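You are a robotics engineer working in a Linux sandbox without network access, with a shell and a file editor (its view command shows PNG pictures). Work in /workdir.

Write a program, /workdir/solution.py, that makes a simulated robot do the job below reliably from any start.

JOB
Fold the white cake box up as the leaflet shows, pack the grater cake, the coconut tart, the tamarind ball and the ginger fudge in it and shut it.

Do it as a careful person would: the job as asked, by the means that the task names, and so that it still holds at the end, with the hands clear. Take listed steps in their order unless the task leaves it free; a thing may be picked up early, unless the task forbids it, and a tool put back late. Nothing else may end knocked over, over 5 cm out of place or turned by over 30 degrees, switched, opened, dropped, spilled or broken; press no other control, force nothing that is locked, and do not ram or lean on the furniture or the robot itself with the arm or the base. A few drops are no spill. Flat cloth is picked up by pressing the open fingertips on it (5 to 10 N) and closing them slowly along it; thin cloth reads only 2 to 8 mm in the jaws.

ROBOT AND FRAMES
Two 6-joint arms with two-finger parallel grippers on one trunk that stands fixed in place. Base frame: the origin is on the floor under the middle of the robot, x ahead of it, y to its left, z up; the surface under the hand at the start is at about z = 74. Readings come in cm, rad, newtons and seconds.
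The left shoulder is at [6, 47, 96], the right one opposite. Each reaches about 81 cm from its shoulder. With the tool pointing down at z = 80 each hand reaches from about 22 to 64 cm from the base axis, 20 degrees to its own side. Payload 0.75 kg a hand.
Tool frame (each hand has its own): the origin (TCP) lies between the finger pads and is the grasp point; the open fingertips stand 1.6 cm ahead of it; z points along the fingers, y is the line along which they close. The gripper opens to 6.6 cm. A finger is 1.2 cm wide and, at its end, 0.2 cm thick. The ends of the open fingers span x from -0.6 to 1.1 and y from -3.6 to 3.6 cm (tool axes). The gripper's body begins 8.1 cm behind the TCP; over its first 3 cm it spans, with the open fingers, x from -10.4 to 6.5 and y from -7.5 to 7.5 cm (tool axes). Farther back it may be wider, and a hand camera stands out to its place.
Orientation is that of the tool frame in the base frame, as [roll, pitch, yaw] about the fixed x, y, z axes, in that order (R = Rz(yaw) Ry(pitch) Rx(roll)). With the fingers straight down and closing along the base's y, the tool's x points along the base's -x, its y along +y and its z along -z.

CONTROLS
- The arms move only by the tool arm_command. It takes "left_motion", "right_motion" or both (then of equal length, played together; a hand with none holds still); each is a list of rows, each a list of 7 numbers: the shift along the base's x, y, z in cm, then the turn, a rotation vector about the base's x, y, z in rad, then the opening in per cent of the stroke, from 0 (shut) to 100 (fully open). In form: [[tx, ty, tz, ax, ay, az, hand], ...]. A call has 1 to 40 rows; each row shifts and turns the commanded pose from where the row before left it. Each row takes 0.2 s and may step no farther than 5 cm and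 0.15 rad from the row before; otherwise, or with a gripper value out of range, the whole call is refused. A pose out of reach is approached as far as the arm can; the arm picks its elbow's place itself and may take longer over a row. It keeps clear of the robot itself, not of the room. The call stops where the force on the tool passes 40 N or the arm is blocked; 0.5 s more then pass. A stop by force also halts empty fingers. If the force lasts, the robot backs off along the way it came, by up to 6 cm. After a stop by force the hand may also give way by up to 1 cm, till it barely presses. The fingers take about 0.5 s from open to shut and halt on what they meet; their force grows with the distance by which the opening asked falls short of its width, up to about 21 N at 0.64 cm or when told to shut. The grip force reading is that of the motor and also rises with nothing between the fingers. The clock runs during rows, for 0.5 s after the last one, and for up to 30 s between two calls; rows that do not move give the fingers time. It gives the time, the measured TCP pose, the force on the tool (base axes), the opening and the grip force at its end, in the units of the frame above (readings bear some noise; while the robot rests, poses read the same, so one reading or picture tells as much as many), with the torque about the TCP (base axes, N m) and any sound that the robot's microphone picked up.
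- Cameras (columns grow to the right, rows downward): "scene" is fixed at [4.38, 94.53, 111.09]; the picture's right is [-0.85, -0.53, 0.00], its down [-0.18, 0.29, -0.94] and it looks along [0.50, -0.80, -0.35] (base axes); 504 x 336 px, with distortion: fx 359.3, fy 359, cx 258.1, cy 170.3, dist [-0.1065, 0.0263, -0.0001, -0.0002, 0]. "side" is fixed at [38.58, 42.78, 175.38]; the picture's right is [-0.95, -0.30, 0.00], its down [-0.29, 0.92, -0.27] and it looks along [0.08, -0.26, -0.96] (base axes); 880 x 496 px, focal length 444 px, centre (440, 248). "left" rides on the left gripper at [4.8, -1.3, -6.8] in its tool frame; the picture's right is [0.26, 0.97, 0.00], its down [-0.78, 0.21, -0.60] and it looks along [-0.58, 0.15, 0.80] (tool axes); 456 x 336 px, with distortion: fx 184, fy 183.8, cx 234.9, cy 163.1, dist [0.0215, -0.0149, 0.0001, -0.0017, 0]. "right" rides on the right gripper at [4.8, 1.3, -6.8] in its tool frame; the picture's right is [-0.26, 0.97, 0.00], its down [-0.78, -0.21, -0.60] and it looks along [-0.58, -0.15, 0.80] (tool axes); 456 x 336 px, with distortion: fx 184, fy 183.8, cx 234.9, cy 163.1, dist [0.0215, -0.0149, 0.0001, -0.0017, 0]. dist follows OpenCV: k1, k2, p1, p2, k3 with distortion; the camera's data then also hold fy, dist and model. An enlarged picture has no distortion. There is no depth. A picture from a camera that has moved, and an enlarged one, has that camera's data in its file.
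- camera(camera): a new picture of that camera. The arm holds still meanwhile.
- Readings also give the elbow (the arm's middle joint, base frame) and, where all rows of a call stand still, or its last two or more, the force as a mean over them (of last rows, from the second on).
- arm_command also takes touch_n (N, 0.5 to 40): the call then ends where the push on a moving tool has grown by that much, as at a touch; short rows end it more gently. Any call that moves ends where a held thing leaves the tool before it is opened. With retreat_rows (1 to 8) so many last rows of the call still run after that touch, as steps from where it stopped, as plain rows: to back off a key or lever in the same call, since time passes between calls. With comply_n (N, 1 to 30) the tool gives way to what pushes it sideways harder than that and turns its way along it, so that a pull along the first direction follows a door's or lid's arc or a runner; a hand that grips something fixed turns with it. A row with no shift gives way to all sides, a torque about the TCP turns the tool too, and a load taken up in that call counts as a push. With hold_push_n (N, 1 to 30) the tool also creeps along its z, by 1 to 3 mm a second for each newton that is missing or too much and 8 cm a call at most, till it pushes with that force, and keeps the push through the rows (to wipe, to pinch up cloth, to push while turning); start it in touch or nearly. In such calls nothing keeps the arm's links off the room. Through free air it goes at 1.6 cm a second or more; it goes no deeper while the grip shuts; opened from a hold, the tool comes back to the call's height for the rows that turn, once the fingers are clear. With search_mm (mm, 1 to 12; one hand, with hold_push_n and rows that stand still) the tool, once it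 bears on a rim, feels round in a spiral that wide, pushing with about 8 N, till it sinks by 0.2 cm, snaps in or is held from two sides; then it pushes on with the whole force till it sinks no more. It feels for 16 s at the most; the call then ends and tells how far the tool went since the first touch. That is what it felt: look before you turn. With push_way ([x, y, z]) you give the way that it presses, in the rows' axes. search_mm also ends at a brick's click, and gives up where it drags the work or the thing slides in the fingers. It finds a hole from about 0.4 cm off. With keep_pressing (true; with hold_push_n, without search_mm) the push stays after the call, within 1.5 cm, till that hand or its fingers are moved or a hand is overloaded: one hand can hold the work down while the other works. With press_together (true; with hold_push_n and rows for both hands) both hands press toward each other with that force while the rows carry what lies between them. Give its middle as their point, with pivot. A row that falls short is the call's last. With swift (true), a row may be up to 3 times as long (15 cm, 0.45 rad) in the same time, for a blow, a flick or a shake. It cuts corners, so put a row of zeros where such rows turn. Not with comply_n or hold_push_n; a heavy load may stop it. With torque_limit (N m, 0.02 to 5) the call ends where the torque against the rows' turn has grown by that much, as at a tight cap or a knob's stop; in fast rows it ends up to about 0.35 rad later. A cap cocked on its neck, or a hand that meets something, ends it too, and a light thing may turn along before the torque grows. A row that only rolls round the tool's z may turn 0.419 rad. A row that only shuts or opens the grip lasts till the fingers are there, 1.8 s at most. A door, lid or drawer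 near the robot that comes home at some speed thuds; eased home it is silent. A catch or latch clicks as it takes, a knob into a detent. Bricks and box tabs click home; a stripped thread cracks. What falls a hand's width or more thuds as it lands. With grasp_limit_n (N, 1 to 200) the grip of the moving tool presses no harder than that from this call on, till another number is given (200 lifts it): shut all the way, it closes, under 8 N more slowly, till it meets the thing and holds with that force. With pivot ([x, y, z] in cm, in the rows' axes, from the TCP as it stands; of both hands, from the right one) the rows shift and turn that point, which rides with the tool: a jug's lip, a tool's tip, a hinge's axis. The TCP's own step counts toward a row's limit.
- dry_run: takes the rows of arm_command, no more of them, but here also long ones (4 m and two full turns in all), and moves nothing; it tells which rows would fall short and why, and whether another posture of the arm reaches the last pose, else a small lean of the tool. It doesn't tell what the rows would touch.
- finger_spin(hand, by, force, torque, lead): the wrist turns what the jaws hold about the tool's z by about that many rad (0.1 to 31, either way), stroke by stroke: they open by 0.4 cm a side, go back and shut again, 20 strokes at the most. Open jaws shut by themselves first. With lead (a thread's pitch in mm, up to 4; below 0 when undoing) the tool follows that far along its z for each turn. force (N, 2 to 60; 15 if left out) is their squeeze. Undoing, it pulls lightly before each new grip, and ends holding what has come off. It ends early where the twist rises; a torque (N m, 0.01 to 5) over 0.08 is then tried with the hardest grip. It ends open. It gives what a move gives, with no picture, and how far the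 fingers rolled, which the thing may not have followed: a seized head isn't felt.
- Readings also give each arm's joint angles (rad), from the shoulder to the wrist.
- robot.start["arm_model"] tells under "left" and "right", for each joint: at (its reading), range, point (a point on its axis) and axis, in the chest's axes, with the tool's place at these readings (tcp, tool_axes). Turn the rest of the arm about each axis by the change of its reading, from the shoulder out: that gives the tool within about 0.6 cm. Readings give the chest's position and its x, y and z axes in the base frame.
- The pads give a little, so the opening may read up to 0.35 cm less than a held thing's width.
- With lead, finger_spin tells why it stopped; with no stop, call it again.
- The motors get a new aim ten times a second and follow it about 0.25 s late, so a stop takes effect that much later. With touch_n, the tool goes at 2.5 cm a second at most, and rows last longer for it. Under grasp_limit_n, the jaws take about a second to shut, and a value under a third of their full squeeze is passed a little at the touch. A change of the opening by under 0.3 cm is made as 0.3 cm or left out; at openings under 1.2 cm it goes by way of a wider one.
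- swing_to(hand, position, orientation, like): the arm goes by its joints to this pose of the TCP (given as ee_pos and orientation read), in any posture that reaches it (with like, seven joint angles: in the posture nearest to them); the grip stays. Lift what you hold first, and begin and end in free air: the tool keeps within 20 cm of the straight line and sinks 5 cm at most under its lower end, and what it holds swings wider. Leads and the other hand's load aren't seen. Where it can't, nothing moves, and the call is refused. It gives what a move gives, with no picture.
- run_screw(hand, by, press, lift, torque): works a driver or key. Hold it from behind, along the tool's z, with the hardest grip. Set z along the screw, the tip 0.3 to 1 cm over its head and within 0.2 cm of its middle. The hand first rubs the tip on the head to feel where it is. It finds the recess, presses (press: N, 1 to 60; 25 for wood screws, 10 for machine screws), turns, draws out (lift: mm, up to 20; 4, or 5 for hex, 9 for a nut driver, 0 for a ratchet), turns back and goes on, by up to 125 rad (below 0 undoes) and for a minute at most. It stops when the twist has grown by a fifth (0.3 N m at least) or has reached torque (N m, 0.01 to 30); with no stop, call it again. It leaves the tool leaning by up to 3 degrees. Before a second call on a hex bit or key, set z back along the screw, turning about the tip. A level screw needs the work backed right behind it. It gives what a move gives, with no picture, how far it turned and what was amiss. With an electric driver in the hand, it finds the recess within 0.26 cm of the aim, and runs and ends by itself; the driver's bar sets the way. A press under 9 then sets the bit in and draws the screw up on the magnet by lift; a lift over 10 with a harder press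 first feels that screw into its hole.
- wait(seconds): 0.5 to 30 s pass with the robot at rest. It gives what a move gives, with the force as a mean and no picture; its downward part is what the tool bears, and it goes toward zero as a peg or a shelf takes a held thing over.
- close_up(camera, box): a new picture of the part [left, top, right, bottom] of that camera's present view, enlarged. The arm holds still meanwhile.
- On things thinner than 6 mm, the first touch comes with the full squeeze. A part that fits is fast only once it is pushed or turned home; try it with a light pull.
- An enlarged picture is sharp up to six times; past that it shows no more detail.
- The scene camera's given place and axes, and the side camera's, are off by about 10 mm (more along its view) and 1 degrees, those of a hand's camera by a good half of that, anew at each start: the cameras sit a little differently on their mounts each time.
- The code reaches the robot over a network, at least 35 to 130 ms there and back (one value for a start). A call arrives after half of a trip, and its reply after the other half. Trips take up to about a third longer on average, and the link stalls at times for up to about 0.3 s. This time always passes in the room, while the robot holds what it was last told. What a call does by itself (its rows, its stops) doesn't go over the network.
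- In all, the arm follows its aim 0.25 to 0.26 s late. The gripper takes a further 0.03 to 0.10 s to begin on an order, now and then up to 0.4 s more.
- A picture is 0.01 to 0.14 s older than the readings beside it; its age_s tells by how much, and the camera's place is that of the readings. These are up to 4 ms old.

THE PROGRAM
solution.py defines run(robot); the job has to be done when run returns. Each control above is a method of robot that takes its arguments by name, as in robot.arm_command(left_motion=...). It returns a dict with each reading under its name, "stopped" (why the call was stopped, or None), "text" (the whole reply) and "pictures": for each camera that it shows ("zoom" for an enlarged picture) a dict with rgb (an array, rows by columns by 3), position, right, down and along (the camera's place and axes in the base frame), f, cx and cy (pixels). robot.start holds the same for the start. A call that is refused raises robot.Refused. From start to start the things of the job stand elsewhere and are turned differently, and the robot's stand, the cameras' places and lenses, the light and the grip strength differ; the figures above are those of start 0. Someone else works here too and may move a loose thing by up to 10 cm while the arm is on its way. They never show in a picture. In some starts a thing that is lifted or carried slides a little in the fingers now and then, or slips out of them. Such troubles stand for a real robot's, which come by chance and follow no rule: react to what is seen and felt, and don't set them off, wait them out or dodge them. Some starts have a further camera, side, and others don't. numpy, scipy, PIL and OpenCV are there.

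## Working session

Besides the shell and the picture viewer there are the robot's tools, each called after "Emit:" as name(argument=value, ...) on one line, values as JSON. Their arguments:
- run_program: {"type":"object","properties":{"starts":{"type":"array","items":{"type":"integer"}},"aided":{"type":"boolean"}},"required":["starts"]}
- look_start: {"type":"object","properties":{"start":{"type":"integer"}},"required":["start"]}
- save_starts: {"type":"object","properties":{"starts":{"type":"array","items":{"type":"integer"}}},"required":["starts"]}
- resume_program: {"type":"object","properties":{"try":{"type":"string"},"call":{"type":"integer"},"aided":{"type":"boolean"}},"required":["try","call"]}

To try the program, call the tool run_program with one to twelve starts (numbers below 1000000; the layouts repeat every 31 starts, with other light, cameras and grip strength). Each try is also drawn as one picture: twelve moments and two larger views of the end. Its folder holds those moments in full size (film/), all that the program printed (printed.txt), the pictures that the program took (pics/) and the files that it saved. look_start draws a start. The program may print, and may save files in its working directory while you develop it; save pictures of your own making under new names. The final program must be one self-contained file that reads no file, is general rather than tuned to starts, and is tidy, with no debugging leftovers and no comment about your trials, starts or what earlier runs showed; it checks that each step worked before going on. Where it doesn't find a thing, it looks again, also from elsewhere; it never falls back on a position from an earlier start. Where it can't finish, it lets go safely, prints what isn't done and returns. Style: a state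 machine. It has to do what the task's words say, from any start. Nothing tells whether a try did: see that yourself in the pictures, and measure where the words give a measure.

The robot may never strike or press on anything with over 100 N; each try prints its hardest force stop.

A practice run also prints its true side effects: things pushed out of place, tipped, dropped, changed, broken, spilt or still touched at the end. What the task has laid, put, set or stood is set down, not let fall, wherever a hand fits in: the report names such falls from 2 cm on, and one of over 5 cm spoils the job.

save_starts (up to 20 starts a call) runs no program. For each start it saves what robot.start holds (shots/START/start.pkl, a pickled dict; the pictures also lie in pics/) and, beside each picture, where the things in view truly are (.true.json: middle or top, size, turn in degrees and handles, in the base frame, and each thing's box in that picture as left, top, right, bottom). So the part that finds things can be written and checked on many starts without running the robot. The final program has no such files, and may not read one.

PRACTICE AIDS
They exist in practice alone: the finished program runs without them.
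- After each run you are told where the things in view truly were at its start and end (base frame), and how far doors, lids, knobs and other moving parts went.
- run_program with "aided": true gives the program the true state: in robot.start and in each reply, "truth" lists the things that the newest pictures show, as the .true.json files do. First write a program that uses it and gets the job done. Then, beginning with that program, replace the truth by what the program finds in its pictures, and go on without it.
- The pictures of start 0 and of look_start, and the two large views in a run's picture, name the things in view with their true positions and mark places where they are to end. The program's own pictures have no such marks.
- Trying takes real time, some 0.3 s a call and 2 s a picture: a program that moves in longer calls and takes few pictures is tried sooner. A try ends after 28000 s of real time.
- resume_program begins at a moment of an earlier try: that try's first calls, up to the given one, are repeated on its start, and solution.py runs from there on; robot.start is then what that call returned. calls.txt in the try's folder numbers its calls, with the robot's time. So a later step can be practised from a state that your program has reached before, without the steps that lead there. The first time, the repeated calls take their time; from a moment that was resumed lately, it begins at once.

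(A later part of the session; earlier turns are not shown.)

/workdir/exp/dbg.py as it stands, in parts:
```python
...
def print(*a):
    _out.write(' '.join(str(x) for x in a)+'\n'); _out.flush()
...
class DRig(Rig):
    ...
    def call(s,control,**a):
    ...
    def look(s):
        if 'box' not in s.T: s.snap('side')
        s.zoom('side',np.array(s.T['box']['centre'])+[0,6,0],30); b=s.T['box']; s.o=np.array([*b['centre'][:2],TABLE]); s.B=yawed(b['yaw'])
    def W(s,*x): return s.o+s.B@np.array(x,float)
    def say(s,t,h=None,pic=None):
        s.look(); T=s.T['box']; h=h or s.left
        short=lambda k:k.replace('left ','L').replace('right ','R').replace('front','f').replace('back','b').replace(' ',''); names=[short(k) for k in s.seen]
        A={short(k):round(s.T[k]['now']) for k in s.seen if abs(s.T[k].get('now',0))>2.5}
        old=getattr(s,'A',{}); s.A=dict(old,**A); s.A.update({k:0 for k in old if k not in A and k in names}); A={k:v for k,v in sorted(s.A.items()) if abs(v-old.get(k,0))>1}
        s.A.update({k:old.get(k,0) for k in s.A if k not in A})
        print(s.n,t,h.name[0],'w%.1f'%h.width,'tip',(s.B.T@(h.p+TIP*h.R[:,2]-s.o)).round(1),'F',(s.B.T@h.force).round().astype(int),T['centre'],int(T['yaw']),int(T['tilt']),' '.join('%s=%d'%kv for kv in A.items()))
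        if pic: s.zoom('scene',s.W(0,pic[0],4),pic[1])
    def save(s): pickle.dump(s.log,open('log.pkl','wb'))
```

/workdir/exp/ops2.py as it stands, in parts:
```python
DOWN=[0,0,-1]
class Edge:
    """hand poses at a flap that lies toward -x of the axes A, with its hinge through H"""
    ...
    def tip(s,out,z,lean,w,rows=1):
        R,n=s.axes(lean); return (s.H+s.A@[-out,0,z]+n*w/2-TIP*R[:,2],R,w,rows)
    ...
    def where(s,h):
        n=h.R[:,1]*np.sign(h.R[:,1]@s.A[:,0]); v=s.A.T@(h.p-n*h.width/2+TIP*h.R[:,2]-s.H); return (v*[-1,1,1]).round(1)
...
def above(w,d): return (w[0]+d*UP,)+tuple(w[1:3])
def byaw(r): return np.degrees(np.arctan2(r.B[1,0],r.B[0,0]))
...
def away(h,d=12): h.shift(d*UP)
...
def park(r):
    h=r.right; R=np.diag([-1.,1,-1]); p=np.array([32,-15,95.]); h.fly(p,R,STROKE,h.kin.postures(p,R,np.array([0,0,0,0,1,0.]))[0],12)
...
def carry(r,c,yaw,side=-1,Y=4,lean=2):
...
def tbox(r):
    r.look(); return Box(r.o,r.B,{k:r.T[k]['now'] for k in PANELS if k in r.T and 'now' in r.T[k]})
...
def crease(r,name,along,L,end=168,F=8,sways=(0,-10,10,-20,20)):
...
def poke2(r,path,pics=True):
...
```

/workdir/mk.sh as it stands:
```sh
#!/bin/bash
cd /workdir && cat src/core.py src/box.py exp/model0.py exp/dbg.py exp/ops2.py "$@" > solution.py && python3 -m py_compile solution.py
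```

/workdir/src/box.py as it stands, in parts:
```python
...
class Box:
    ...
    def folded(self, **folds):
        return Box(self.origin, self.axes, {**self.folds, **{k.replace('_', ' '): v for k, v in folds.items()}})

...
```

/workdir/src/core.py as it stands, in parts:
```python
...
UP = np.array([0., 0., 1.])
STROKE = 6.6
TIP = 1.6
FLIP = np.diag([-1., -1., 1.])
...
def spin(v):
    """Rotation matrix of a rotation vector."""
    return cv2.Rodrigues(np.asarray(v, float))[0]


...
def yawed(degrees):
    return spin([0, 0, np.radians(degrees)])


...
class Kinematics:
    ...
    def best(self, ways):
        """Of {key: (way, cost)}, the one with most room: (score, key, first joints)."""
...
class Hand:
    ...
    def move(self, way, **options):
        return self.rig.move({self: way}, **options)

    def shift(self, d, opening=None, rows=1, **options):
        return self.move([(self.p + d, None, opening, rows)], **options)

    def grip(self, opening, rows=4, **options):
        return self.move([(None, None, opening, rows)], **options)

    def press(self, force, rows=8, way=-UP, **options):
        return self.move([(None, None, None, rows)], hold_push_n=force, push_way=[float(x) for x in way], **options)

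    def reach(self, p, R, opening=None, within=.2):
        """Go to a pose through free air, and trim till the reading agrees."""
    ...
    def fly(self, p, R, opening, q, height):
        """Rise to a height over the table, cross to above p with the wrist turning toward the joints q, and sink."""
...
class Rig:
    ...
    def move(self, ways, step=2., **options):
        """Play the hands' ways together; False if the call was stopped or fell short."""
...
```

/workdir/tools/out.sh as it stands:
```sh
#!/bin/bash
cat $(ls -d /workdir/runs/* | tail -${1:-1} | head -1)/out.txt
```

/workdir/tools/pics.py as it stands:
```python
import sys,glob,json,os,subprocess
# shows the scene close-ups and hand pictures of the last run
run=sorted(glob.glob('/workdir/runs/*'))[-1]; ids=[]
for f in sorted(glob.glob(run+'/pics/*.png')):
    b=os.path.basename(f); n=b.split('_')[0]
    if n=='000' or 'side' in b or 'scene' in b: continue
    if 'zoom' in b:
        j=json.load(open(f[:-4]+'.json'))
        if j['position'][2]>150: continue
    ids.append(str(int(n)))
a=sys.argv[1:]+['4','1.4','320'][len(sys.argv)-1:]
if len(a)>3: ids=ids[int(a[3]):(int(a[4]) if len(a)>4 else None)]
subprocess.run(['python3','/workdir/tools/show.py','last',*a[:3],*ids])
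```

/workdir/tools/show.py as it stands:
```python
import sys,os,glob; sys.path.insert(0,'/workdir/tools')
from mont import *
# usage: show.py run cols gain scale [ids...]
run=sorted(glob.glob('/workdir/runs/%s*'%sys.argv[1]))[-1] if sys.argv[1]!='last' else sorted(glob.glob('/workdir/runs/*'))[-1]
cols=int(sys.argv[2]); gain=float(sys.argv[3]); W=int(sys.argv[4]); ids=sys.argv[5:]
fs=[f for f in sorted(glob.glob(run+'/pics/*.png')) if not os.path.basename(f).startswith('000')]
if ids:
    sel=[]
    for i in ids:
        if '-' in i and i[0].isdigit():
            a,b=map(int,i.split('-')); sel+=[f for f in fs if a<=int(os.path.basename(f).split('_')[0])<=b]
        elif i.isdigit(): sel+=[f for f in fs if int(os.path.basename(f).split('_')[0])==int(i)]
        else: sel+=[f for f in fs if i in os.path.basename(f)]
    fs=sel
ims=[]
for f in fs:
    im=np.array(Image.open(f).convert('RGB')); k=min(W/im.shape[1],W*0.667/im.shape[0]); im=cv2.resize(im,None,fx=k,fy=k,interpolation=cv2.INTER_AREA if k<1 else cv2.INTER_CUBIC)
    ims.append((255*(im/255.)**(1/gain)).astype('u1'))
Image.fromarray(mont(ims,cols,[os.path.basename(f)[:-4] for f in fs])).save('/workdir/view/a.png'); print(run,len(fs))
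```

View /workdir/view/a.png

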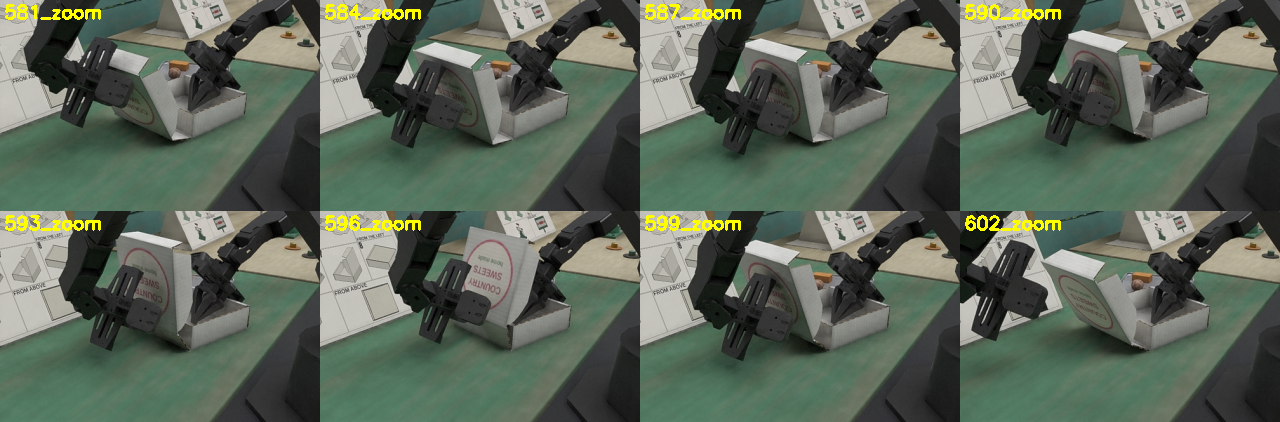

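```bash
cd /workdir; cat >> exp/ops2.py <<'E'
def pack(r,name,X,Y,width,axes):
    h=r.right; r.look(); t=r.T[name]; c=np.array([*t['centre'][:2],74.4]); goal=r.W(X,Y,.3); print(name,t)
    def way(az,lean,az2,f):
        def pose(P,az,up,w,rows=1):
            R=yawed(az)@spin([0,-np.radians(lean),0])@np.diag([-1.,1,-1]); R=R@FLIP if f else R
            return (P+(.9+up)*UP-R[:,2]*.9*0-TIP*R[:,2]+np.r_[R[:2,2],0]*.5,R,w,rows)
        return [pose(c,az,6,STROKE),pose(c,az,0,STROKE),pose(c,az,8,None,4),pose(goal,az2,8,None,6),pose(goal,az2,.1,None,6)]
    d=goal-h.kin.shoulder; a2=np.degrees(np.arctan2(d[1],d[0])); az2=byaw(r)+90
    ways={(round(a),l,f):(way(a,l,az2,f),abs((a-az2+180)%360-180)*.001+l*.002) for a in ([t['yaw']+x for x in axes] if axes else [az2]) for l in (10,15,20,25) for f in (0,1)}
    sc,k,q=h.kin.best(ways); print('   pack',k,round(sc,2)); w=ways[k][0]
    h.fly(*w[0][:3],q,12); h.reach(*w[1][:3],within=.3); h.grip(0,1,grasp_limit_n=4); print('   grip',h.width,r.now['right_grasp_force'])
    h.move(w[2:4]); h.move(w[4:]); r.say('down',h); h.grip(h.width+.8,3); h.shift(-7*h.R[:,2],rows=4); r.say('set',h); print('   ',r.B.T@(r.T[name]['centre']-r.o))
E
cat > exp/e66.py <<'E'
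def run(robot):
    r=DRig(robot); r.look(); h=r.left; h.opening=0; r.right.opening=0
    away(r.right,10); park(r); away(h,12)
    carry(r,(34.5,10),-19,Y=0); away(h,8); h.move([(r.W(-8,25,25),None,None)],step=4)
    pack(r,'tamarind ball',3.3,2,3.3,None)
    pack(r,'ginger fudge',-3.3,2.6,3,(0,180))
    pack(r,'grater cake',3.3,-3.8,4.2,(0,90,180,270))
    pack(r,'coconut tart',-3.1,-3.6,5.1,None); park(r); r.say('',pic=(0,16))
    r.save()
E
./mk.sh exp/e66.py; tail -1 runs/092_start0/calls.txt
```

```text
538 833.6 s close_up
```

Emit:
resume_program(try="092_start0", call=538, aided=true)

```text
start 0: the program ran to its end; ended at 933 s after 61 calls; force stops 0; side effects: none; picture: runs/093_start0/film.png
truly, at the start (base frame, cm): white cake box middle [41.0, 19.8, 74.1], turned 17.0 degrees; grater cake middle [45.0, -8.2, 75.5], turned -69.0 degrees; white cake box inside top [41.0, 19.9, 74.3], turned 17.0 degrees; coconut tart middle [47.3, -15.9, 75.4], turned -73.0 degrees; tamarind ball middle [53.0, -5.7, 75.7], turned -73.0 degrees; ginger fudge middle [55.4, -13.4, 75.4], turned 7.0 degrees; white cake box left side middle [30.9, 16.7, 74.1], turned to 0.0 degrees (shut 90.0, open 0.0); white cake box left front ear middle [34.1, 5.9, 74.1], turned to -0.0 degrees (shut 90.0, open 0.0); white cake box front wall middle [44.2, 9.1, 74.1], turned to -0.0 degrees (shut 90.0, open 0.0); white cake box wall top middle [45.0, 6.4, 74.1], turned to -0.0 degrees (shut 90.0, open 0.0); white cake box left back ear middle [27.7, 27.3, 74.1], turned to 0.0 degrees (shut 90.0, open 0.0); cooling tray middle [50.2, -10.8, 74.6], turned -73.0 degrees; white cake box inner wall middle [45.8, 3.8, 74.1], turned to 0.0 degrees (shut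 90.0, open 0.0); white cake box back wall middle [37.9, 30.4, 74.1], turned to -0.0 degrees (shut 90.0, open 0.0); white cake box right side middle [51.2, 22.8, 74.1], turned to 0.0 degrees (shut 90.0, open 0.0); white cake box right front ear middle [54.4, 12.0, 74.1], turned to -0.0 degrees (shut 90.0, open 0.0)
truly, at the end (base frame, cm): white cake box middle [35.4, 9.8, 74.1], turned -14.0 degrees; grater cake middle [37.7, 4.7, 75.4], turned -106.0 degrees; white cake box inside top [35.4, 9.9, 74.3], turned -14.0 degrees; coconut tart middle [32.0, 6.6, 75.3], turned -75.0 degrees; tamarind ball middle [39.3, 10.6, 75.6], turned -72.0 degrees; ginger fudge middle [33.4, 12.0, 75.3], turned 77.0 degrees; white cake box lid flap middle [40.7, 30.6, 90.2], turned to 95.5 degrees (shut 90.0, open 0.0); white cake box left lid wing middle [32.0, 28.0, 84.1], turned to 89.8 degrees (shut 90.0, open 0.0); white cake box lid middle [39.8, 27.4, 82.7], turned to 25.9 degrees (shut 90.0, open 0.0); white cake box wall top middle [33.3, 1.7, 79.1], turned to 84.2 degrees (shut 90.0, open 0.0); white cake box right lid wing middle [47.2, 24.2, 84.1], turned to 84.2 degrees (shut 90.0, open 0.0); white cake box front wall middle [33.3, 1.4, 76.6], turned to 89.4 degrees (shut 90.0, open 0.0); white cake box inner wall middle [33.4, 2.0, 76.7], turned to 94.9 degrees (shut 90.0, open 0.0); cooling tray middle [50.2, -10.9, 74.6], turned -73.0 degrees; white cake box left back ear middle [32.1, 19.0, 76.6], turned to 93.5 degrees (shut 90.0, open 0.0); white cake box back wall middle [38.1, 20.3, 75.2], turned to 25.8 degrees (shut 90.0, open 0.0)
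truly, parts that move: white cake box left side turns from 90 (shut) to 0 (open) degrees: 0 at the start, 0 to 89 on the way, 89 at the end; white cake box left front ear turns from 90 (shut) to 0 (open) degrees: -0 at the start, -0 to 90.6 on the way, 89.6 at the end; white cake box front wall turns from 90 (shut) to 0 (open) degrees: -0 at the start, -0 to 90.5 on the way, 89.4 at the end; white cake box wall top turns from 90 (shut) to 0 (open) degrees: -0 at the start, -0 to 84.2 on the way, 84.2 at the end; white cake box left back ear turns from 90 (shut) to 0 (open) degrees: 0 at the start, 0 to 93.8 on the way, 93.5 at the end; white cake box inner wall turns from 90 (shut) to 0 (open) degrees: 0 at the start, 0 to 95.3 on the way, 94.9 at the end; white cake box back wall turns from 90 (shut) to 0 (open) degrees: -0 at the start, -1.6 to 76 on the way, 25.8 at the end; white cake box right side turns from 90 (shut) to 0 (open) degrees: 0 at the start, 0 to 90.7 on the way, 90.3 at the end
```

```bash
cd /workdir; tools/out.sh; python3 tools/pics.py 2 1.2 500
```

```text
   carry 0 0.04
13 carried l w3.0 tip [-8.2 -0.3  9. ] F [-1  3 -7] [34.7, 10.6, 74.1] -16 0 Lbear=94 Llidwing=90 Lside=89 Rbear=87 Rside=91 bwall=26 fwall=89 innerwall=95 lid=27 walltop=84
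tamarind ball {'name': 'tamarind ball', 'centre': [53.0, -5.7, 75.7], 'size': [3.3, 3.3, 2.6], 'yaw': -73.0, 'tilt': 0, 'foot_top_z': [74.4, 77.0]}
   pack (74, 25, 1) 0.05
   grip 3.2 4.5
22 down r w3.2 tip [3.1 1.9 1.4] F [1 4 6] [34.8, 10.6, 74.1] -15 0 Lfear=90 lidflap=96
25 set r w4.0 tip [ 2.8 -0.6  7.6] F [ 4 17 -3] [35.1, 10.4, 74.1] -15 0 
    [3.59 1.69 1.6 ]
ginger fudge {'name': 'ginger fudge', 'centre': [55.4, -13.4, 75.4], 'size': [5.0, 3.0, 2.0], 'yaw': 7.0, 'tilt': 0, 'foot_top_z': [74.4, 76.4]}
   pack (7, 25, 0) 0.02
   grip 2.96 5.0
34 down r w3.0 tip [-3.3  2.4  1.2] F [1 2 3] [35.1, 10.4, 74.1] -15 0 
37 set r w3.8 tip [-3.4  0.1  7.7] F [ 2 16 -4] [35.1, 10.3, 74.1] -15 0 
    [-2.4   1.63  1.3 ]
grater cake {'name': 'grater cake', 'centre': [45.0, -9.1, 75.5], 'size': [4.2, 4.2, 2.2], 'yaw': -70.0, 'tilt': 0, 'foot_top_z': [74.4, 76.6]}
   pack (110, 20, 0) 0.18
   grip 3.91 5.2
44 down r w3.8 tip [ 3.  -4.   1.4] F [-1  0  5] [35.2, 10.3, 74.1] -14 0 
47 set r w4.6 tip [ 2.8 -5.8  7.7] F [ 4 15 -4] [35.4, 9.8, 74.1] -14 0 
    [ 3.37 -4.42  1.4 ]
coconut tart {'name': 'coconut tart', 'centre': [47.3, -16.0, 75.4], 'size': [5.1, 5.1, 2.1], 'yaw': -73.0, 'tilt': 0, 'foot_top_z': [74.4, 76.5]}
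   pack (76, 15, 0) 0.22
   grip 4.76 6.3
54 down r w4.5 tip [-3.2 -3.6  1.3] F [0 1 5] [35.4, 9.8, 74.1] -14 0 
57 set r w5.3 tip [-3.  -5.2  7.8] F [ 3 14 -4] [35.4, 9.8, 74.1] -14 0 
    [-2.52 -3.93  1.3 ]
59  l w3.0 tip [-7.7 25.8 24.4] F [ 1 -1 -1] [35.4, 9.8, 74.1] -14 0 Rlidwing=84
/workdir/runs/093_start0 2
```

View /workdir/view/a.png

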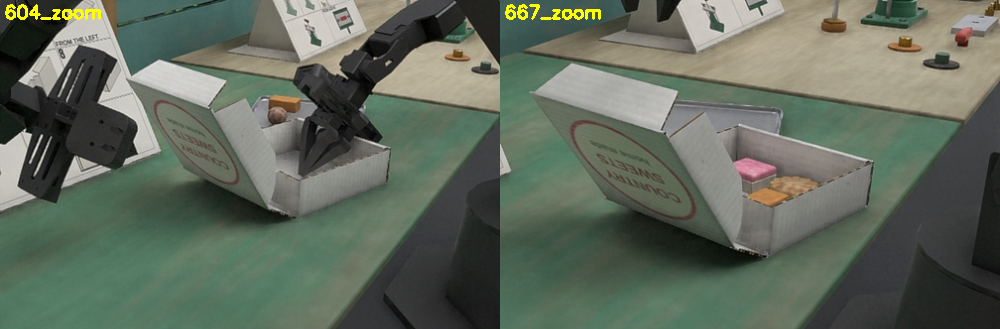

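```bash
cd /workdir; cat >> exp/ops2.py <<'E'
def backstop(r,lean=40):
    h=r.right; r.look()
    def way(f):
        R=r.B@yawed(90)@spin([0,-np.radians(lean),0])@np.diag([-1.,1,-1]); R=R@FLIP if f else R
        return [(r.W(0,y,z)-TIP*R[:,2],R,STROKE) for y,z in ((-12,8),(-11,3.8),(-8.5,3.8))]
    sc,k,q=h.kin.best({f:(way(f),0) for f in (0,1)}); print('   stop',k,round(sc,2)); w=way(k)
    h.fly(*w[0][:3],q,12); h.move(w[1:],grasp_limit_n=200); r.say('backstop',h)
def on_lid(be,la,d):
    be,T=np.radians([be,be+la]); u=lambda a:np.array([np.cos(a),np.sin(a)])
    return np.array([8.65,.15])+4.94*u(be)+d*u(T)+.25*u(T-np.pi/2)
def shut(r,path):
    h=r.left; r.look()
    def way(g,f):
        e=Edge(r.o,r.B@yawed(270),g,f); p=on_lid(*path[0][:3]); w=[e.tip(*(p+d),path[0][3],0) for d in ((12,8),(8,0))]
        return w+[e.tip(*on_lid(*p[:3]),p[3],0,5) for p in path]
    sc,k,q=h.kin.best({(g,f):(way(g,f),abs(g)*.004) for g in (0,-15,15) for f in (0,1)}); print('   plan',k,round(sc,2),q.round(1)); w=way(*k)
    h.fly(*w[0][:3],q,24); h.move(w[1:3])
    for p,x in zip(path[1:],w[3:]): h.move([x]); r.say('shut %s'%(p,),pic=(0,17))
E
cat > exp/e67.py <<'E'
def run(robot):
    r=DRig(robot); r.look(); h=r.left; h.opening=3; r.right.opening=6.6
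    backstop(r)
    shut(r,[(35,35,5,55),(60,40,5,55),(85,52,5,45),(88,66,6,35),(89,76,7,28),(90,84,8,22),(90,90,10,20)])
    h.press(6,8); r.say('pressed',pic=(0,17)); away(h,8); r.say('off',pic=(0,17)); r.right.shift(r.B@[0,-4,6]); r.call('wait',seconds=20); r.say('end',pic=(0,17))
    r.save()
E
./mk.sh exp/e67.py; tail -1 runs/093_start0/calls.txt
```

```text
599 933.3 s close_up
```

Emit:
resume_program(try="093_start0", call=599, aided=true)

```text
start 0: the program ran to its end; ended at 982 s after 38 calls; force stops 3, the hardest at 43 N; side effects: sweet box lid is still touched; picture: runs/094_start0/film.png
truly, at the start (base frame, cm): white cake box middle [41.0, 19.8, 74.1], turned 17.0 degrees; grater cake middle [45.0, -8.2, 75.5], turned -69.0 degrees; white cake box inside top [41.0, 19.9, 74.3], turned 17.0 degrees; coconut tart middle [47.3, -15.9, 75.4], turned -73.0 degrees; tamarind ball middle [53.0, -5.7, 75.7], turned -73.0 degrees; ginger fudge middle [55.4, -13.4, 75.4], turned 7.0 degrees; white cake box left side middle [30.9, 16.7, 74.1], turned to 0.0 degrees (shut 90.0, open 0.0); white cake box left front ear middle [34.1, 5.9, 74.1], turned to -0.0 degrees (shut 90.0, open 0.0); white cake box front wall middle [44.2, 9.1, 74.1], turned to -0.0 degrees (shut 90.0, open 0.0); white cake box wall top middle [45.0, 6.4, 74.1], turned to -0.0 degrees (shut 90.0, open 0.0); white cake box left back ear middle [27.7, 27.3, 74.1], turned to 0.0 degrees (shut 90.0, open 0.0); cooling tray middle [50.2, -10.8, 74.6], turned -73.0 degrees; white cake box inner wall middle [45.8, 3.8, 74.1], turned to 0.0 degrees (shut 90.0, open 0.0); white cake box back wall middle [37.9, 30.4, 74.1], turned to -0.0 degrees (shut 90.0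, open 0.0); white cake box right side middle [51.2, 22.8, 74.1], turned to 0.0 degrees (shut 90.0, open 0.0); white cake box right front ear middle [54.4, 12.0, 74.1], turned to -0.0 degrees (shut 90.0, open 0.0)
truly, at the end (base frame, cm): white cake box middle [37.6, 7.9, 74.1], turned -15.0 degrees; grater cake middle [39.8, 2.5, 75.4], turned -107.0 degrees; white cake box inside top [37.7, 8.1, 74.3], turned -15.0 degrees; coconut tart middle [34.0, 4.4, 75.3], turned -76.0 degrees; tamarind ball middle [41.5, 8.3, 75.6], turned -72.0 degrees; ginger fudge middle [35.5, 9.9, 75.3], turned 76.0 degrees; white cake box lid flap middle [38.1, 9.7, 92.7], turned to 95.5 degrees (shut 90.0, open 0.0); white cake box lid middle [39.4, 14.6, 86.3], turned to 42.2 degrees (shut 90.0, open 0.0); white cake box wall top middle [35.5, -0.2, 79.1], turned to 84.0 degrees (shut 90.0, open 0.0); white cake box front wall middle [35.4, -0.5, 76.6], turned to 89.4 degrees (shut 90.0, open 0.0); white cake box right lid wing middle [46.9, 10.8, 85.8], turned to 74.5 degrees (shut 90.0, open 0.0); white cake box inner wall middle [35.6, 0.2, 76.7], turned to 95.1 degrees (shut 90.0, open 0.0); white cake box left lid wing middle [31.5, 14.7, 85.8], turned to 89.8 degrees (shut 90.0, open 0.0); white cake box back wall middle [40.0, 17.0, 76.5], turned to 71.5 degrees (shut 90.0, open 0.0); white cake box right back ear middle [45.0, 14.7, 76.7], turned to 88.1 degrees (shut 90.0, open 0.0); white cake box left back ear middle [34.4, 17.2, 76.6], turned to 93.4 degrees (shut 90.0, open 0.0)
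truly, parts that move: white cake box left side turns from 90 (shut) to 0 (open) degrees: 0 at the start, 0 to 89 on the way, 88.9 at the end; white cake box left front ear turns from 90 (shut) to 0 (open) degrees: -0 at the start, -0 to 90.1 on the way, 89.6 at the end; white cake box front wall turns from 90 (shut) to 0 (open) degrees: -0 at the start, -0 to 90.5 on the way, 89.4 at the end; white cake box wall top turns from 90 (shut) to 0 (open) degrees: -0 at the start, -0 to 84.2 on the way, 84 at the end; white cake box left back ear turns from 90 (shut) to 0 (open) degrees: 0 at the start, 0 to 93.7 on the way, 93.4 at the end; white cake box inner wall turns from 90 (shut) to 0 (open) degrees: 0 at the start, 0 to 95.1 on the way, 95.1 at the end; white cake box back wall turns from 90 (shut) to 0 (open) degrees: -0 at the start, -0 to 88.2 on the way, 71.5 at the end; white cake box right side turns from 90 (shut) to 0 (open) degrees: 0 at the start, 0 to 90.7 on the way, 88.8 at the end
```

```bash
cd /workdir; tools/out.sh; python3 tools/pics.py 5 1.2 280
```

```text
   stop 0 0.11
6 backstop r w6.6 tip [-0.2 -9.1  3.7] F [-2 -9  5] [35.6, 10.4, 74.1] -13 0 Lbear=94 Lfear=90 Llidwing=90 Lside=89 Rbear=87 Rside=90 fwall=90 innerwall=95 lidflap=96 walltop=84
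   plan (0, 1) 0.25 [-0.2  0.4  1.9  0.9  1.4 -0.8]
11 shut (60, 40, 5, 55) l w0.0 tip [ 0.1 10.4  9.3] F [ 6  2 -6] [35.6, 10.5, 74.1] -12 0 Rlidwing=84 bwall=56 lid=42
15 shut (85, 52, 5, 45) l w0.0 tip [0.3 5.9 8.7] F [-3  6 -4] [35.7, 10.5, 74.1] -13 0 Rbear=89 Rlidwing=82 bwall=80 lid=50
18 shut (88, 66, 6, 35) l w0.0 tip [0.6 5.5 8.7] F [-5 23  6] [36.1, 9.8, 74.1] -13 0 Rlidwing=76 bwall=84 lid=48
  ! 20 stopped in row 4 (left hand): the force on the tool passed its limit at 40 N (the readings are from after the 
21 shut (89, 76, 7, 28) l w0.0 tip [0.6 5.4 8.8] F [ 5 -1  2] [36.4, 9.4, 74.1] -13 0 bwall=86 lid=46
  ! 23 stopped in row 5 (left hand): the force on the tool passed its limit at 42 N (the readings are from after the 
24 shut (90, 84, 8, 22) l w0.0 tip [0.7 5.4 8.8] F [ 7 -2  2] [37.0, 8.7, 74.1] -14 0 
  ! 26 stopped in row 5 (left hand): the force on the tool passed its limit at 43 N (the readings are from after the 
27 shut (90, 90, 10, 20) l w0.0 tip [0.8 5.4 8.8] F [10 -2  3] [37.6, 7.9, 74.1] -15 0 Rlidwing=74 bwall=88 lid=44
30 pressed l w0.0 tip [0.9 5.4 8.7] F [ 2  1 10] [37.6, 7.9, 74.1] -15 0 
33 off l w0.0 tip [ 1.   5.6 15.5] F [-2  1 -6] [37.6, 7.9, 74.1] -15 0 lid=42
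37 end l w0.0 tip [ 1.1  5.4 16.2] F [ 3 -1 -2] [37.6, 7.9, 74.1] -15 0 bwall=72
/workdir/runs/094_start0 10
```

View /workdir/view/a.png

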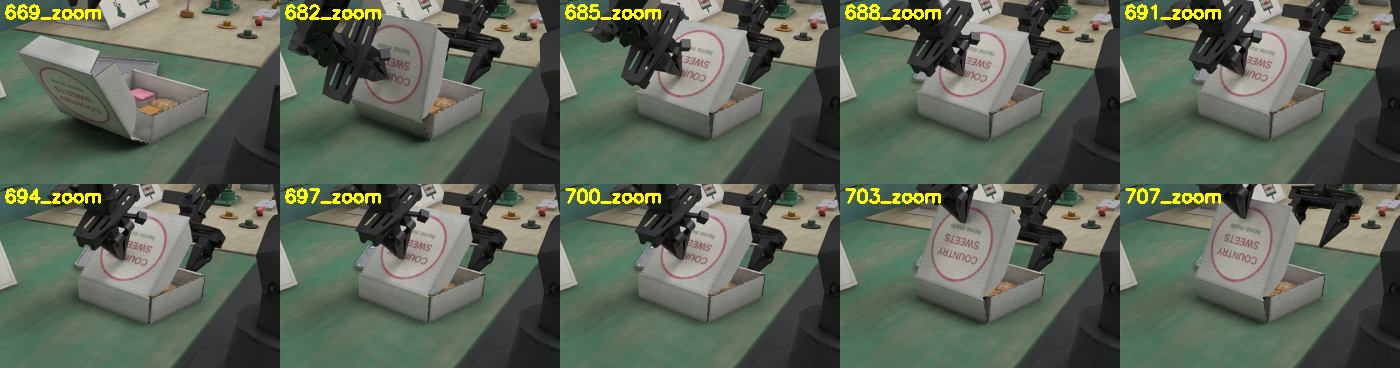

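```bash
cd /workdir; cat >> exp/ops2.py <<'E'
def crease2(r,name,along,L,F=8,G=12,wait=0,slow=2,sways=(0,-10,10,-20,20)):
    h=r.left; b=tbox(r); P,A=b.folded(lid=0,back_wall=0).crease(name,along); a0=b.folds[name]
    def outer(a,over):
        a,c=np.radians([a,max(a,np.interp(a,(75,120),(110,128)))]); return np.array([L*np.cos(a)-over*np.cos(c)+.15*np.sin(c),.15+L*np.sin(a)-over*np.sin(c)-.15*np.cos(c)])
    p0=outer(a0,1.8)+[.45,0]; k=min(np.sqrt(6.5**2-(p0[1]-.3)**2)-p0[0],L+.6)
    def way(g,f):
        e=Edge(P,A,g,f)
        def at(p,rows=2,k=k): d=p-[-k,.3]; return e.tip(*p,-np.degrees(np.arctan2(d[1],d[0])),np.linalg.norm(d),rows)
        w=[above(at(p0),5),above(at(p0),.5)]
        w+=[at(outer(a,np.interp(a,(80,110),(1.8,1.5)))) for a in np.linspace(a0,150,9)]
        w+=[at(outer(163,1.3),3,k=L+1),e.tip(*outer(172,1.2),3,3,4)]
        return w+[e.tip(*outer(a,1.2)+[0,.2],0,4,slow) for a in (160,140,120,100,85)]+[e.tip(1.2,3,0,4,2),e.tip(1.2,8,0,4,2)]
    sc,kk,q=h.kin.best({(g,f):(way(g,f),abs(g)*.004) for g in sways for f in (0,1)}); w=way(*kk); e=Edge(P,A)
    h.fly(*w[0][:3],q,12); h.reach(*w[1][:3],within=.25); h.press(F,6)
    h.move(w[2:11],hold_push_n=F,push_way=DOWN)
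    h.move(w[11:13]+[(None,None,None,5)],hold_push_n=G,push_way=DOWN,keep_pressing=True); r.say('flat %s'%e.where(h))
    if wait: r.call('wait',seconds=wait)
    h.move(w[13:]); r.say('free'); print('    ',name,r.T[name]['now'])
E
cat > exp/e68.py <<'E'
def run(robot):
    r=DRig(robot); r.look(); h=r.left; h.opening=6; r.right.opening=0
    r.right.press(10,4,keep_pressing=True)
    r.T.setdefault('left lid wing',{'now':90}); r.T.setdefault('right lid wing',{'now':84}); r.T.setdefault('lid flap',{'now':96})
    crease2(r,'right lid wing',22,4.1); crease2(r,'right lid wing',22,4.1,slow=6); crease2(r,'right lid wing',22,4.1,wait=30)
    crease2(r,'left lid wing',22,4.1);  crease2(r,'lid flap',0,3.97); away(h,6); r.say('')
    r.save()
E
./mk.sh exp/e68.py
```

```text
(no output)
```

Emit:
resume_program(try="091_start0", call=498, aided=true)

```text
start 0: the program ran to its end; ended at 927 s after 53 calls; force stops 0; side effects: sweet box front is still touched; sweet box roll is still touched; picture: runs/095_start0/film.png
truly, at the start (base frame, cm): white cake box middle [41.0, 19.8, 74.1], turned 17.0 degrees; grater cake middle [45.0, -8.2, 75.5], turned -69.0 degrees; white cake box inside top [41.0, 19.9, 74.3], turned 17.0 degrees; coconut tart middle [47.3, -15.9, 75.4], turned -73.0 degrees; tamarind ball middle [53.0, -5.7, 75.7], turned -73.0 degrees; ginger fudge middle [55.4, -13.4, 75.4], turned 7.0 degrees; white cake box left side middle [30.9, 16.7, 74.1], turned to 0.0 degrees (shut 90.0, open 0.0); white cake box left front ear middle [34.1, 5.9, 74.1], turned to -0.0 degrees (shut 90.0, open 0.0); white cake box front wall middle [44.2, 9.1, 74.1], turned to -0.0 degrees (shut 90.0, open 0.0); white cake box wall top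 middle [45.0, 6.4, 74.1], turned to -0.0 degrees (shut 90.0, open 0.0); white cake box left back ear middle [27.7, 27.3, 74.1], turned to 0.0 degrees (shut 90.0, open 0.0); cooling tray middle [50.2, -10.8, 74.6], turned -73.0 degrees; white cake box inner wall middle [45.8, 3.8, 74.1], turned to 0.0 degrees (shut 90.0, open 0.0); white cake box back wall middle [37.9, 30.4, 74.1], turned to -0.0 degrees (shut 90.0, open 0.0); white cake box right side middle [51.2, 22.8, 74.1], turned to 0.0 degrees (shut 90.0, open 0.0); white cake box right front ear middle [54.4, 12.0, 74.1], turned to -0.0 degrees (shut 90.0, open 0.0)
truly, at the end (base frame, cm): white cake box middle [39.6, 14.3, 74.2], turned -15.0 degrees; grater cake middle [45.0, -9.0, 75.5], turned -70.0 degrees; white cake box inside top [39.7, 14.4, 74.3], turned -15.0 degrees; coconut tart middle [47.3, -15.9, 75.4], turned -73.0 degrees; tamarind ball middle [53.0, -5.7, 75.7], turned -73.0 degrees; ginger fudge middle [55.4, -13.4, 75.4], turned 7.0 degrees; white cake box inner wall middle [37.5, 6.6, 76.7], turned to 95.0 degrees (shut 90.0, open 0.0); white cake box front wall middle [37.3, 5.9, 76.6], turned to 89.8 degrees (shut 90.0, open 0.0); white cake box wall top middle [37.4, 6.2, 79.1], turned to 84.1 degrees (shut 90.0, open 0.0); white cake box right side middle [47.5, 12.1, 76.7], turned to 90.6 degrees (shut 90.0, open 0.0); white cake box left side middle [31.7, 16.4, 76.7], turned to 88.9 degrees (shut 90.0, open 0.0); white cake box left front ear middle [32.3, 7.6, 76.7], turned to 90.0 degrees (shut 90.0, open 0.0); white cake box lid flap middle [47.5, 42.6, 77.0], turned to 100.4 degrees (shut 90.0, open 0.0); white cake box left back ear middle [36.6, 23.5, 76.7], turned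 to 93.6 degrees (shut 90.0, open 0.0); white cake box right back ear middle [47.1, 21.0, 76.7], turned to 87.1 degrees (shut 90.0, open 0.0); white cake box back wall middle [42.6, 25.0, 74.2], turned to -1.4 degrees (shut 90.0, open 0.0)
truly, parts that move: white cake box left side turns from 90 (shut) to 0 (open) degrees: 0 at the start, 0 to 88.9 on the way, 88.9 at the end; white cake box left front ear turns from 90 (shut) to 0 (open) degrees: -0 at the start, -0 to 90.5 on the way, 90 at the end; white cake box front wall turns from 90 (shut) to 0 (open) degrees: -0 at the start, -0 to 90.2 on the way, 89.8 at the end; white cake box wall top turns from 90 (shut) to 0 (open) degrees: -0 at the start, -0 to 84.1 on the way, 84.1 at the end; white cake box left back ear turns from 90 (shut) to 0 (open) degrees: 0 at the start, 0 to 93.8 on the way, 93.6 at the end; white cake box inner wall turns from 90 (shut) to 0 (open) degrees: 0 at the start, 0 to 95.3 on the way, 95 at the end; white cake box back wall turns from 90 (shut) to 0 (open) degrees: -0 at the start, -1.6 to -0 on the way, -1.4 at the end; white cake box right side turns from 90 (shut) to 0 (open) degrees: 0 at the start, 0 to 90.7 on the way, 90.6 at the end
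```

```bash
cd /workdir; tools/out.sh; tail -1 runs/095_start0/calls.txt
```

```text
10 flat [-2.1 -0.7  0.8] l w3.1 tip [ 4.6 22.6  0.9] F [ 1  3 15] [39.6, 14.3, 74.2] -14 0 Lfear=90 Lside=89 Rbear=87 Rlidwing=172 Rside=91 fwall=90 innerwall=95 lidflap=96 walltop=84
12 free l w4.0 tip [ 6.1 21.7  5.8] F [-2  1 -6] [39.4, 14.3, 74.2] -13 0 Rlidwing=98 lid=6
     right lid wing 98.0
19 flat [-2.1 -0.6  0.9] l w3.2 tip [ 3.6 22.6  1. ] F [-1  3 14] [39.4, 14.4, 74.2] -14 0 Llidwing=90 Rlidwing=172 lid=0
21 free l w4.0 tip [ 5.2 21.9  6. ] F [-2  0 -6] [39.4, 14.4, 74.2] -13 0 Rlidwing=103 lid=6
     right lid wing 102.7
28 flat [-2.1 -0.6  0.9] l w3.1 tip [ 4.  22.5  1. ] F [-1  2 16] [39.4, 14.5, 74.2] -13 1 Rlidwing=172 lid=0
31 free l w4.0 tip [ 5.4 21.9  6.1] F [-3  0 -7] [39.3, 14.5, 74.2] -13 0 Rlidwing=104 lid=5
     right lid wing 103.7
40 flat [-3.4 -0.4  0.6] l w3.1 tip [-3.9 21.6  0.7] F [-2 -1 16] [39.6, 14.3, 74.2] -15 0 Llidwing=172 lid=0
42 free l w4.0 tip [-8.1 21.8  6.8] F [-2  1 -8] [39.5, 14.4, 74.2] -15 0 Lbear=94 Llidwing=98 lid=4
     left lid wing 98.1
49 flat [-1.9  0.3  0.5] l w3.1 tip [ 0.2 26.6  0.6] F [-12   6  13] [39.6, 14.2, 74.2] -15 1 lid=0 lidflap=172
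51 free l w4.0 tip [-0.6 28.1  6.1] F [-2 -2 -7] [39.6, 14.3, 74.2] -15 0 lid=4 lidflap=100
     lid flap 100.4
53  l w4.0 tip [-0.5 28.2 12. ] F [-2  0 -6] [39.6, 14.3, 74.2] -15 0 
551 927.0 s close_up
```

```bash
cd /workdir; sed -i 's/h.grip(0,1,grasp_limit_n=4)/h.grip(0,1,grasp_limit_n=2.5)/; s/h.shift(-7\*h.R\[:,2\],rows=4); r.say(.set.,h)/h.shift(7*UP,rows=4); r.say("set",h)/' exp/ops2.py
cat > exp/e69.py <<'E'
def run(robot):
    r=DRig(robot); r.look(); h=r.left; h.opening=4; r.right.opening=0
    r.right.press(10,4,keep_pressing=True)
    poke2(r,[(33,5.5,46,1),(31,.5,46,1),(29.2,.5,46,5),(28,3.5,50,5),(21,9,55,6),(17,7,55,4),(14.8,1.8,55,6),(13.4,1.5,55,4),(12.5,2.5,55,4),(11,3.1,55,4),(9,3.3,55,4),(14,3,55,6),(26,10,55,6)],pics=False)
    away(r.right,10); park(r); away(h,12)
    carry(r,(34.5,10),-19,Y=0); away(h,8); h.move([(r.W(-8,25,25),None,None)],step=4)
    pack(r,'tamarind ball',3.3,2,3.3,None)
    pack(r,'ginger fudge',-3.3,2.6,3,(0,180))
    pack(r,'grater cake',3.3,-3.8,4.2,(0,90,180,270))
    pack(r,'coconut tart',-3.1,-3.6,5.1,None); away(r.right,4); print('MARK',r.n)
    backstop(r)
    shut(r,[(35,35,5,55),(60,40,5,55),(85,52,5,45),(88,66,6,35),(89,76,7,28),(90,84,8,22),(90,90,10,20)])
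    h.press(6,8); r.say('pressed',pic=(0,17)); away(h,8); r.say('off',pic=(0,17)); r.right.shift(r.B@[0,-4,6]); r.call('wait',seconds=20); r.say('end',pic=(0,17))
    r.save()
E
./mk.sh exp/e69.py
```

```text
(no output)
```

Emit:
resume_program(try="095_start0", call=551, aided=true)

```text
start 0: the program ran to its end; ended at 1099 s after 119 calls; force stops 7, the hardest at 40 N; side effects: none; picture: runs/096_start0/film.png
truly, at the start (base frame, cm): white cake box middle [41.0, 19.8, 74.1], turned 17.0 degrees; grater cake middle [45.0, -8.2, 75.5], turned -69.0 degrees; white cake box inside top [41.0, 19.9, 74.3], turned 17.0 degrees; coconut tart middle [47.3, -15.9, 75.4], turned -73.0 degrees; tamarind ball middle [53.0, -5.7, 75.7], turned -73.0 degrees; ginger fudge middle [55.4, -13.4, 75.4], turned 7.0 degrees; white cake box left side middle [30.9, 16.7, 74.1], turned to 0.0 degrees (shut 90.0, open 0.0); white cake box left front ear middle [34.1, 5.9, 74.1], turned to -0.0 degrees (shut 90.0, open 0.0); white cake box front wall middle [44.2, 9.1, 74.1], turned to -0.0 degrees (shut 90.0, open 0.0); white cake box wall top middle [45.0, 6.4, 74.1], turned to -0.0 degrees (shut 90.0, open 0.0); white cake box left back ear middle [27.7, 27.3, 74.1], turned to 0.0 degrees (shut 90.0, open 0.0); cooling tray middle [50.2, -10.8, 74.6], turned -73.0 degrees; white cake box inner wall middle [45.8, 3.8, 74.1], turned to 0.0 degrees (shut 90.0, open 0.0); white cake box back wall middle [37.9, 30.4, 74.1], turned to -0.0 degrees (shut 90.0, open 0.0); white cake box right side middle [51.2, 22.8, 74.1], turned to 0.0 degrees (shut 90.0, open 0.0); white cake box right front ear middle [54.4, 12.0, 74.1], turned to -0.0 degrees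 (shut 90.0, open 0.0)
truly, at the end (base frame, cm): white cake box middle [35.5, 10.8, 74.1], turned -12.0 degrees; grater cake middle [38.0, 5.9, 75.4], turned -105.0 degrees; white cake box inside top [35.6, 10.9, 74.3], turned -12.0 degrees; coconut tart middle [32.2, 7.3, 75.3], turned -71.0 degrees; tamarind ball middle [39.3, 11.7, 75.6], turned -68.0 degrees; ginger fudge middle [33.5, 12.9, 75.3], turned 80.0 degrees; white cake box wall top middle [33.8, 2.6, 79.1], turned to 84.1 degrees (shut 90.0, open 0.0); white cake box front wall middle [33.7, 2.3, 76.6], turned to 89.4 degrees (shut 90.0, open 0.0); white cake box inner wall middle [33.9, 3.0, 76.7], turned to 95.0 degrees (shut 90.0, open 0.0); white cake box right side middle [43.5, 9.1, 76.6], turned to 89.7 degrees (shut 90.0, open 0.0); white cake box left side middle [27.5, 12.5, 76.6], turned to 88.9 degrees (shut 90.0, open 0.0); white cake box left back ear middle [31.9, 19.9, 76.6], turned to 93.4 degrees (shut 90.0, open 0.0); white cake box right back ear middle [42.6, 17.9, 76.6], turned to 86.8 degrees (shut 90.0, open 0.0); white cake box back wall middle [37.9, 21.6, 74.1], turned to -0.0 degrees (shut 90.0, open 0.0); cooling tray middle [50.2, -10.8, 74.6], turned -73.0 degrees; white cake box lid middle [40.0, 31.8, 76.0], turned to 12.8 degrees (shut 90.0, open 0.0)
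truly, parts that move: white cake box left side turns from 90 (shut) to 0 (open) degrees: 0 at the start, 0 to 89 on the way, 88.9 at the end; white cake box left front ear turns from 90 (shut) to 0 (open) degrees: -0 at the start, -0 to 90.8 on the way, 89.6 at the end; white cake box front wall turns from 90 (shut) to 0 (open) degrees: -0 at the start, -0 to 90.5 on the way, 89.4 at the end; white cake box wall top turns from 90 (shut) to 0 (open) degrees: -0 at the start, -0 to 84.1 on the way, 84.1 at the end; white cake box left back ear turns from 90 (shut) to 0 (open) degrees: 0 at the start, 0 to 93.8 on the way, 93.4 at the end; white cake box inner wall turns from 90 (shut) to 0 (open) degrees: 0 at the start, 0 to 95.3 on the way, 95 at the end; white cake box back wall turns from 90 (shut) to 0 (open) degrees: -0 at the start, -2.3 to -0 on the way, -0 at the end; white cake box right side turns from 90 (shut) to 0 (open) degrees: 0 at the start, 0 to 90.7 on the way, 89.7 at the end
```

```bash
cd /workdir; tools/out.sh | grep -v "name':" | cut -c1-170 | grep -v "^   *\(beta\|pack\|\[\)" | tail -38; python3 tools/pics.py 5 1.2 280
```

```text
  ! 17 stopped in row 5 (left hand): the force on the tool passed its limit at 40 N (the readings are from after the 
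18 poke (13.4, 1.5, 55, 4) l w0.0 tip [-0.1 26.3  8.7] F [-3  0 -1] [39.9, 13.3, 74.1] -20 0 lid=35
  ! 19 stopped in row 5 (left hand): the force on the tool passed its limit at 40 N (the readings are from after the 
20 poke (12.5, 2.5, 55, 4) l w0.0 tip [-0.3 26.7  8.2] F [-4 -2  0] [39.9, 13.1, 74.1] -21 0 lid=33
  ! 21 stopped in row 5 (left hand): the force on the tool passed its limit at 40 N (the readings are from after the 
22 poke (11, 3.1, 55, 4) l w0.0 tip [-0.5 26.9  7.8] F [-4 -2  0] [39.9, 13.0, 74.1] -22 0 lid=31
  ! 23 stopped in row 5 (left hand): the force on the tool passed its limit at 40 N (the readings are from after the 
24 poke (9, 3.3, 55, 4) l w0.0 tip [-0.2 27.   7.6] F [-6 -4  1] [39.9, 12.8, 74.1] -22 0 
  ! 25 stopped in row 6 (left hand): the force on the tool passed its limit at 40 N (the readings are from after the 
26 poke (14, 3, 55, 6) l w0.0 tip [-0.2 27.4  6.8] F [ 6  6 -3] [39.8, 12.7, 74.1] -22 0 lid=27
28 poke (26, 10, 55, 6) l w0.0 tip [-2.7 27.2 10.1] F [-11  -6   2] [39.6, 13.0, 74.2] -20 0 Llidwing=98
   carry 0 0.04
39 carried l w3.0 tip [-8.3 -0.2  9. ] F [-1  2 -7] [34.7, 10.4, 74.2] -16 0 lid=9
   grip 3.2 3.9
48 down r w3.2 tip [2.9 1.9 1.3] F [0 2 2] [34.7, 10.4, 74.2] -16 0 Rlidwing=103
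51 set r w4.0 tip [2.9 2.4 8.2] F [ 0  0 -6] [35.0, 10.2, 74.2] -15 0 
   grip 2.99 1.2
58 down r w3.0 tip [-3.3  2.5  1.3] F [1 3 3] [35.0, 10.2, 74.2] -15 0 
61 set r w3.8 tip [-3.3  3.1  8.2] F [ 1  2 -6] [35.0, 10.2, 74.2] -15 0 
   grip 3.84 7.3
69 down r w3.8 tip [ 3.2 -3.7  1.6] F [0 1 7] [35.0, 10.2, 74.1] -15 0 
72 set r w4.7 tip [ 3.  -3.5  8.1] F [ 0  0 -5] [35.3, 10.0, 74.2] -13 0 
   grip 4.79 1.6
79 down r w4.6 tip [-3.2 -3.7  1.4] F [-1 -6  5] [35.3, 10.0, 74.1] -13 0 
82 set r w5.4 tip [-3.2 -3.3  8.1] F [ 0  0 -5] [35.3, 10.0, 74.1] -13 0 
MARK 83
   stop 0 0.13
87 backstop r w6.6 tip [-0.1 -9.2  3.7] F [-3 -8  4] [35.5, 10.6, 74.1] -12 0 
   plan (0, 1) 0.25 [-0.2  0.4  1.9  0.9  1.4 -0.8]
92 shut (60, 40, 5, 55) l w0.0 tip [-0.  10.3  9.3] F [ 9  2 -6] [35.5, 10.7, 74.1] -12 0 lid=13
96 shut (85, 52, 5, 45) l w0.0 tip [0.1 5.7 8.7] F [-2  1 -6] [35.5, 10.7, 74.1] -12 0 
99 shut (88, 66, 6, 35) l w0.0 tip [0.  3.4 8. ] F [-5  2 -1] [35.5, 10.7, 74.1] -12 0 
102 shut (89, 76, 7, 28) l w0.0 tip [-0.1  2.   7.1] F [-9  5  2] [35.5, 10.7, 74.1] -12 0 
105 shut (90, 84, 8, 22) l w0.0 tip [0.1 0.6 6.1] F [-10   7   2] [35.5, 10.7, 74.1] -12 0 
108 shut (90, 90, 10, 20) l w0.0 tip [-0.  -1.4  5.2] F [-10   6   1] [35.5, 10.7, 74.1] -12 0 
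111 pressed l w0.0 tip [ 0.1 -1.6  3. ] F [-3  2  4] [35.5, 10.8, 74.1] -12 0 
114 off l w0.0 tip [-0.1 -1.4 10.6] F [-2  0 -6] [35.5, 10.8, 74.1] -12 0 
118 end l w0.0 tip [ 0.1 -1.6 11.3] F [ 3 -2 -3] [35.5, 10.8, 74.1] -12 0 
/workdir/runs/096_start0 9
```

View /workdir/view/a.png

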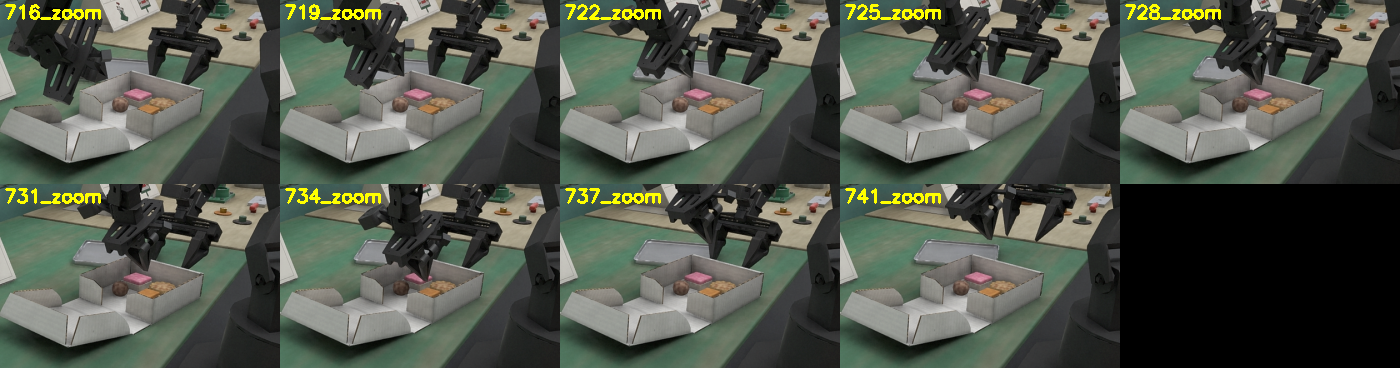

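```bash
cd /workdir; tools/out.sh | head -14 | cut -c1-190
```

```text
   plan (0, 0) 0.12 [-0.3  0.8  1.5  0.7  1.4  2.3]
8 poke (29.2, 0.5, 46, 5) l w0.0 tip [-0.4 29.5  0.5] F [11  9 -6] [39.7, 14.3, 74.2] -16 0 Lbear=94 Lfear=90 Lside=89 Rbear=87 Rside=91 fwall=90 innerwall=95 lid=4 lidflap=100 walltop=84
      beta -1
10 poke (28, 3.5, 50, 5) l w0.0 tip [-0.3 28.8  4. ] F [ 6 11 -3] [39.7, 14.2, 74.1] -16 0 lid=16
      beta 0
12 poke (21, 9, 55, 6) l w0.0 tip [-0.2 24.9 10.6] F [-1 31 16] [39.8, 13.9, 74.1] -17 0 lid=45
      beta 0
  ! 13 stopped in row 3 (left hand): the force on the tool passed its limit at 40 N (the readings are from after the 
14 poke (17, 7, 55, 4) l w0.0 tip [-0.4 24.9 10.6] F [-3  0 -1] [39.8, 13.8, 74.1] -18 0 
      beta 0
  ! 15 stopped in row 4 (left hand): the force on the tool passed its limit at 40 N (the readings are from after the 
16 poke (14.8, 1.8, 55, 6) l w0.0 tip [-0.3 25.9  9.3] F [-2  4 -2] [39.9, 13.5, 74.1] -19 0 lid=38
      beta 0
  ! 17 stopped in row 5 (left hand): the force on the tool passed its limit at 40 N (the readings are from after the 
```

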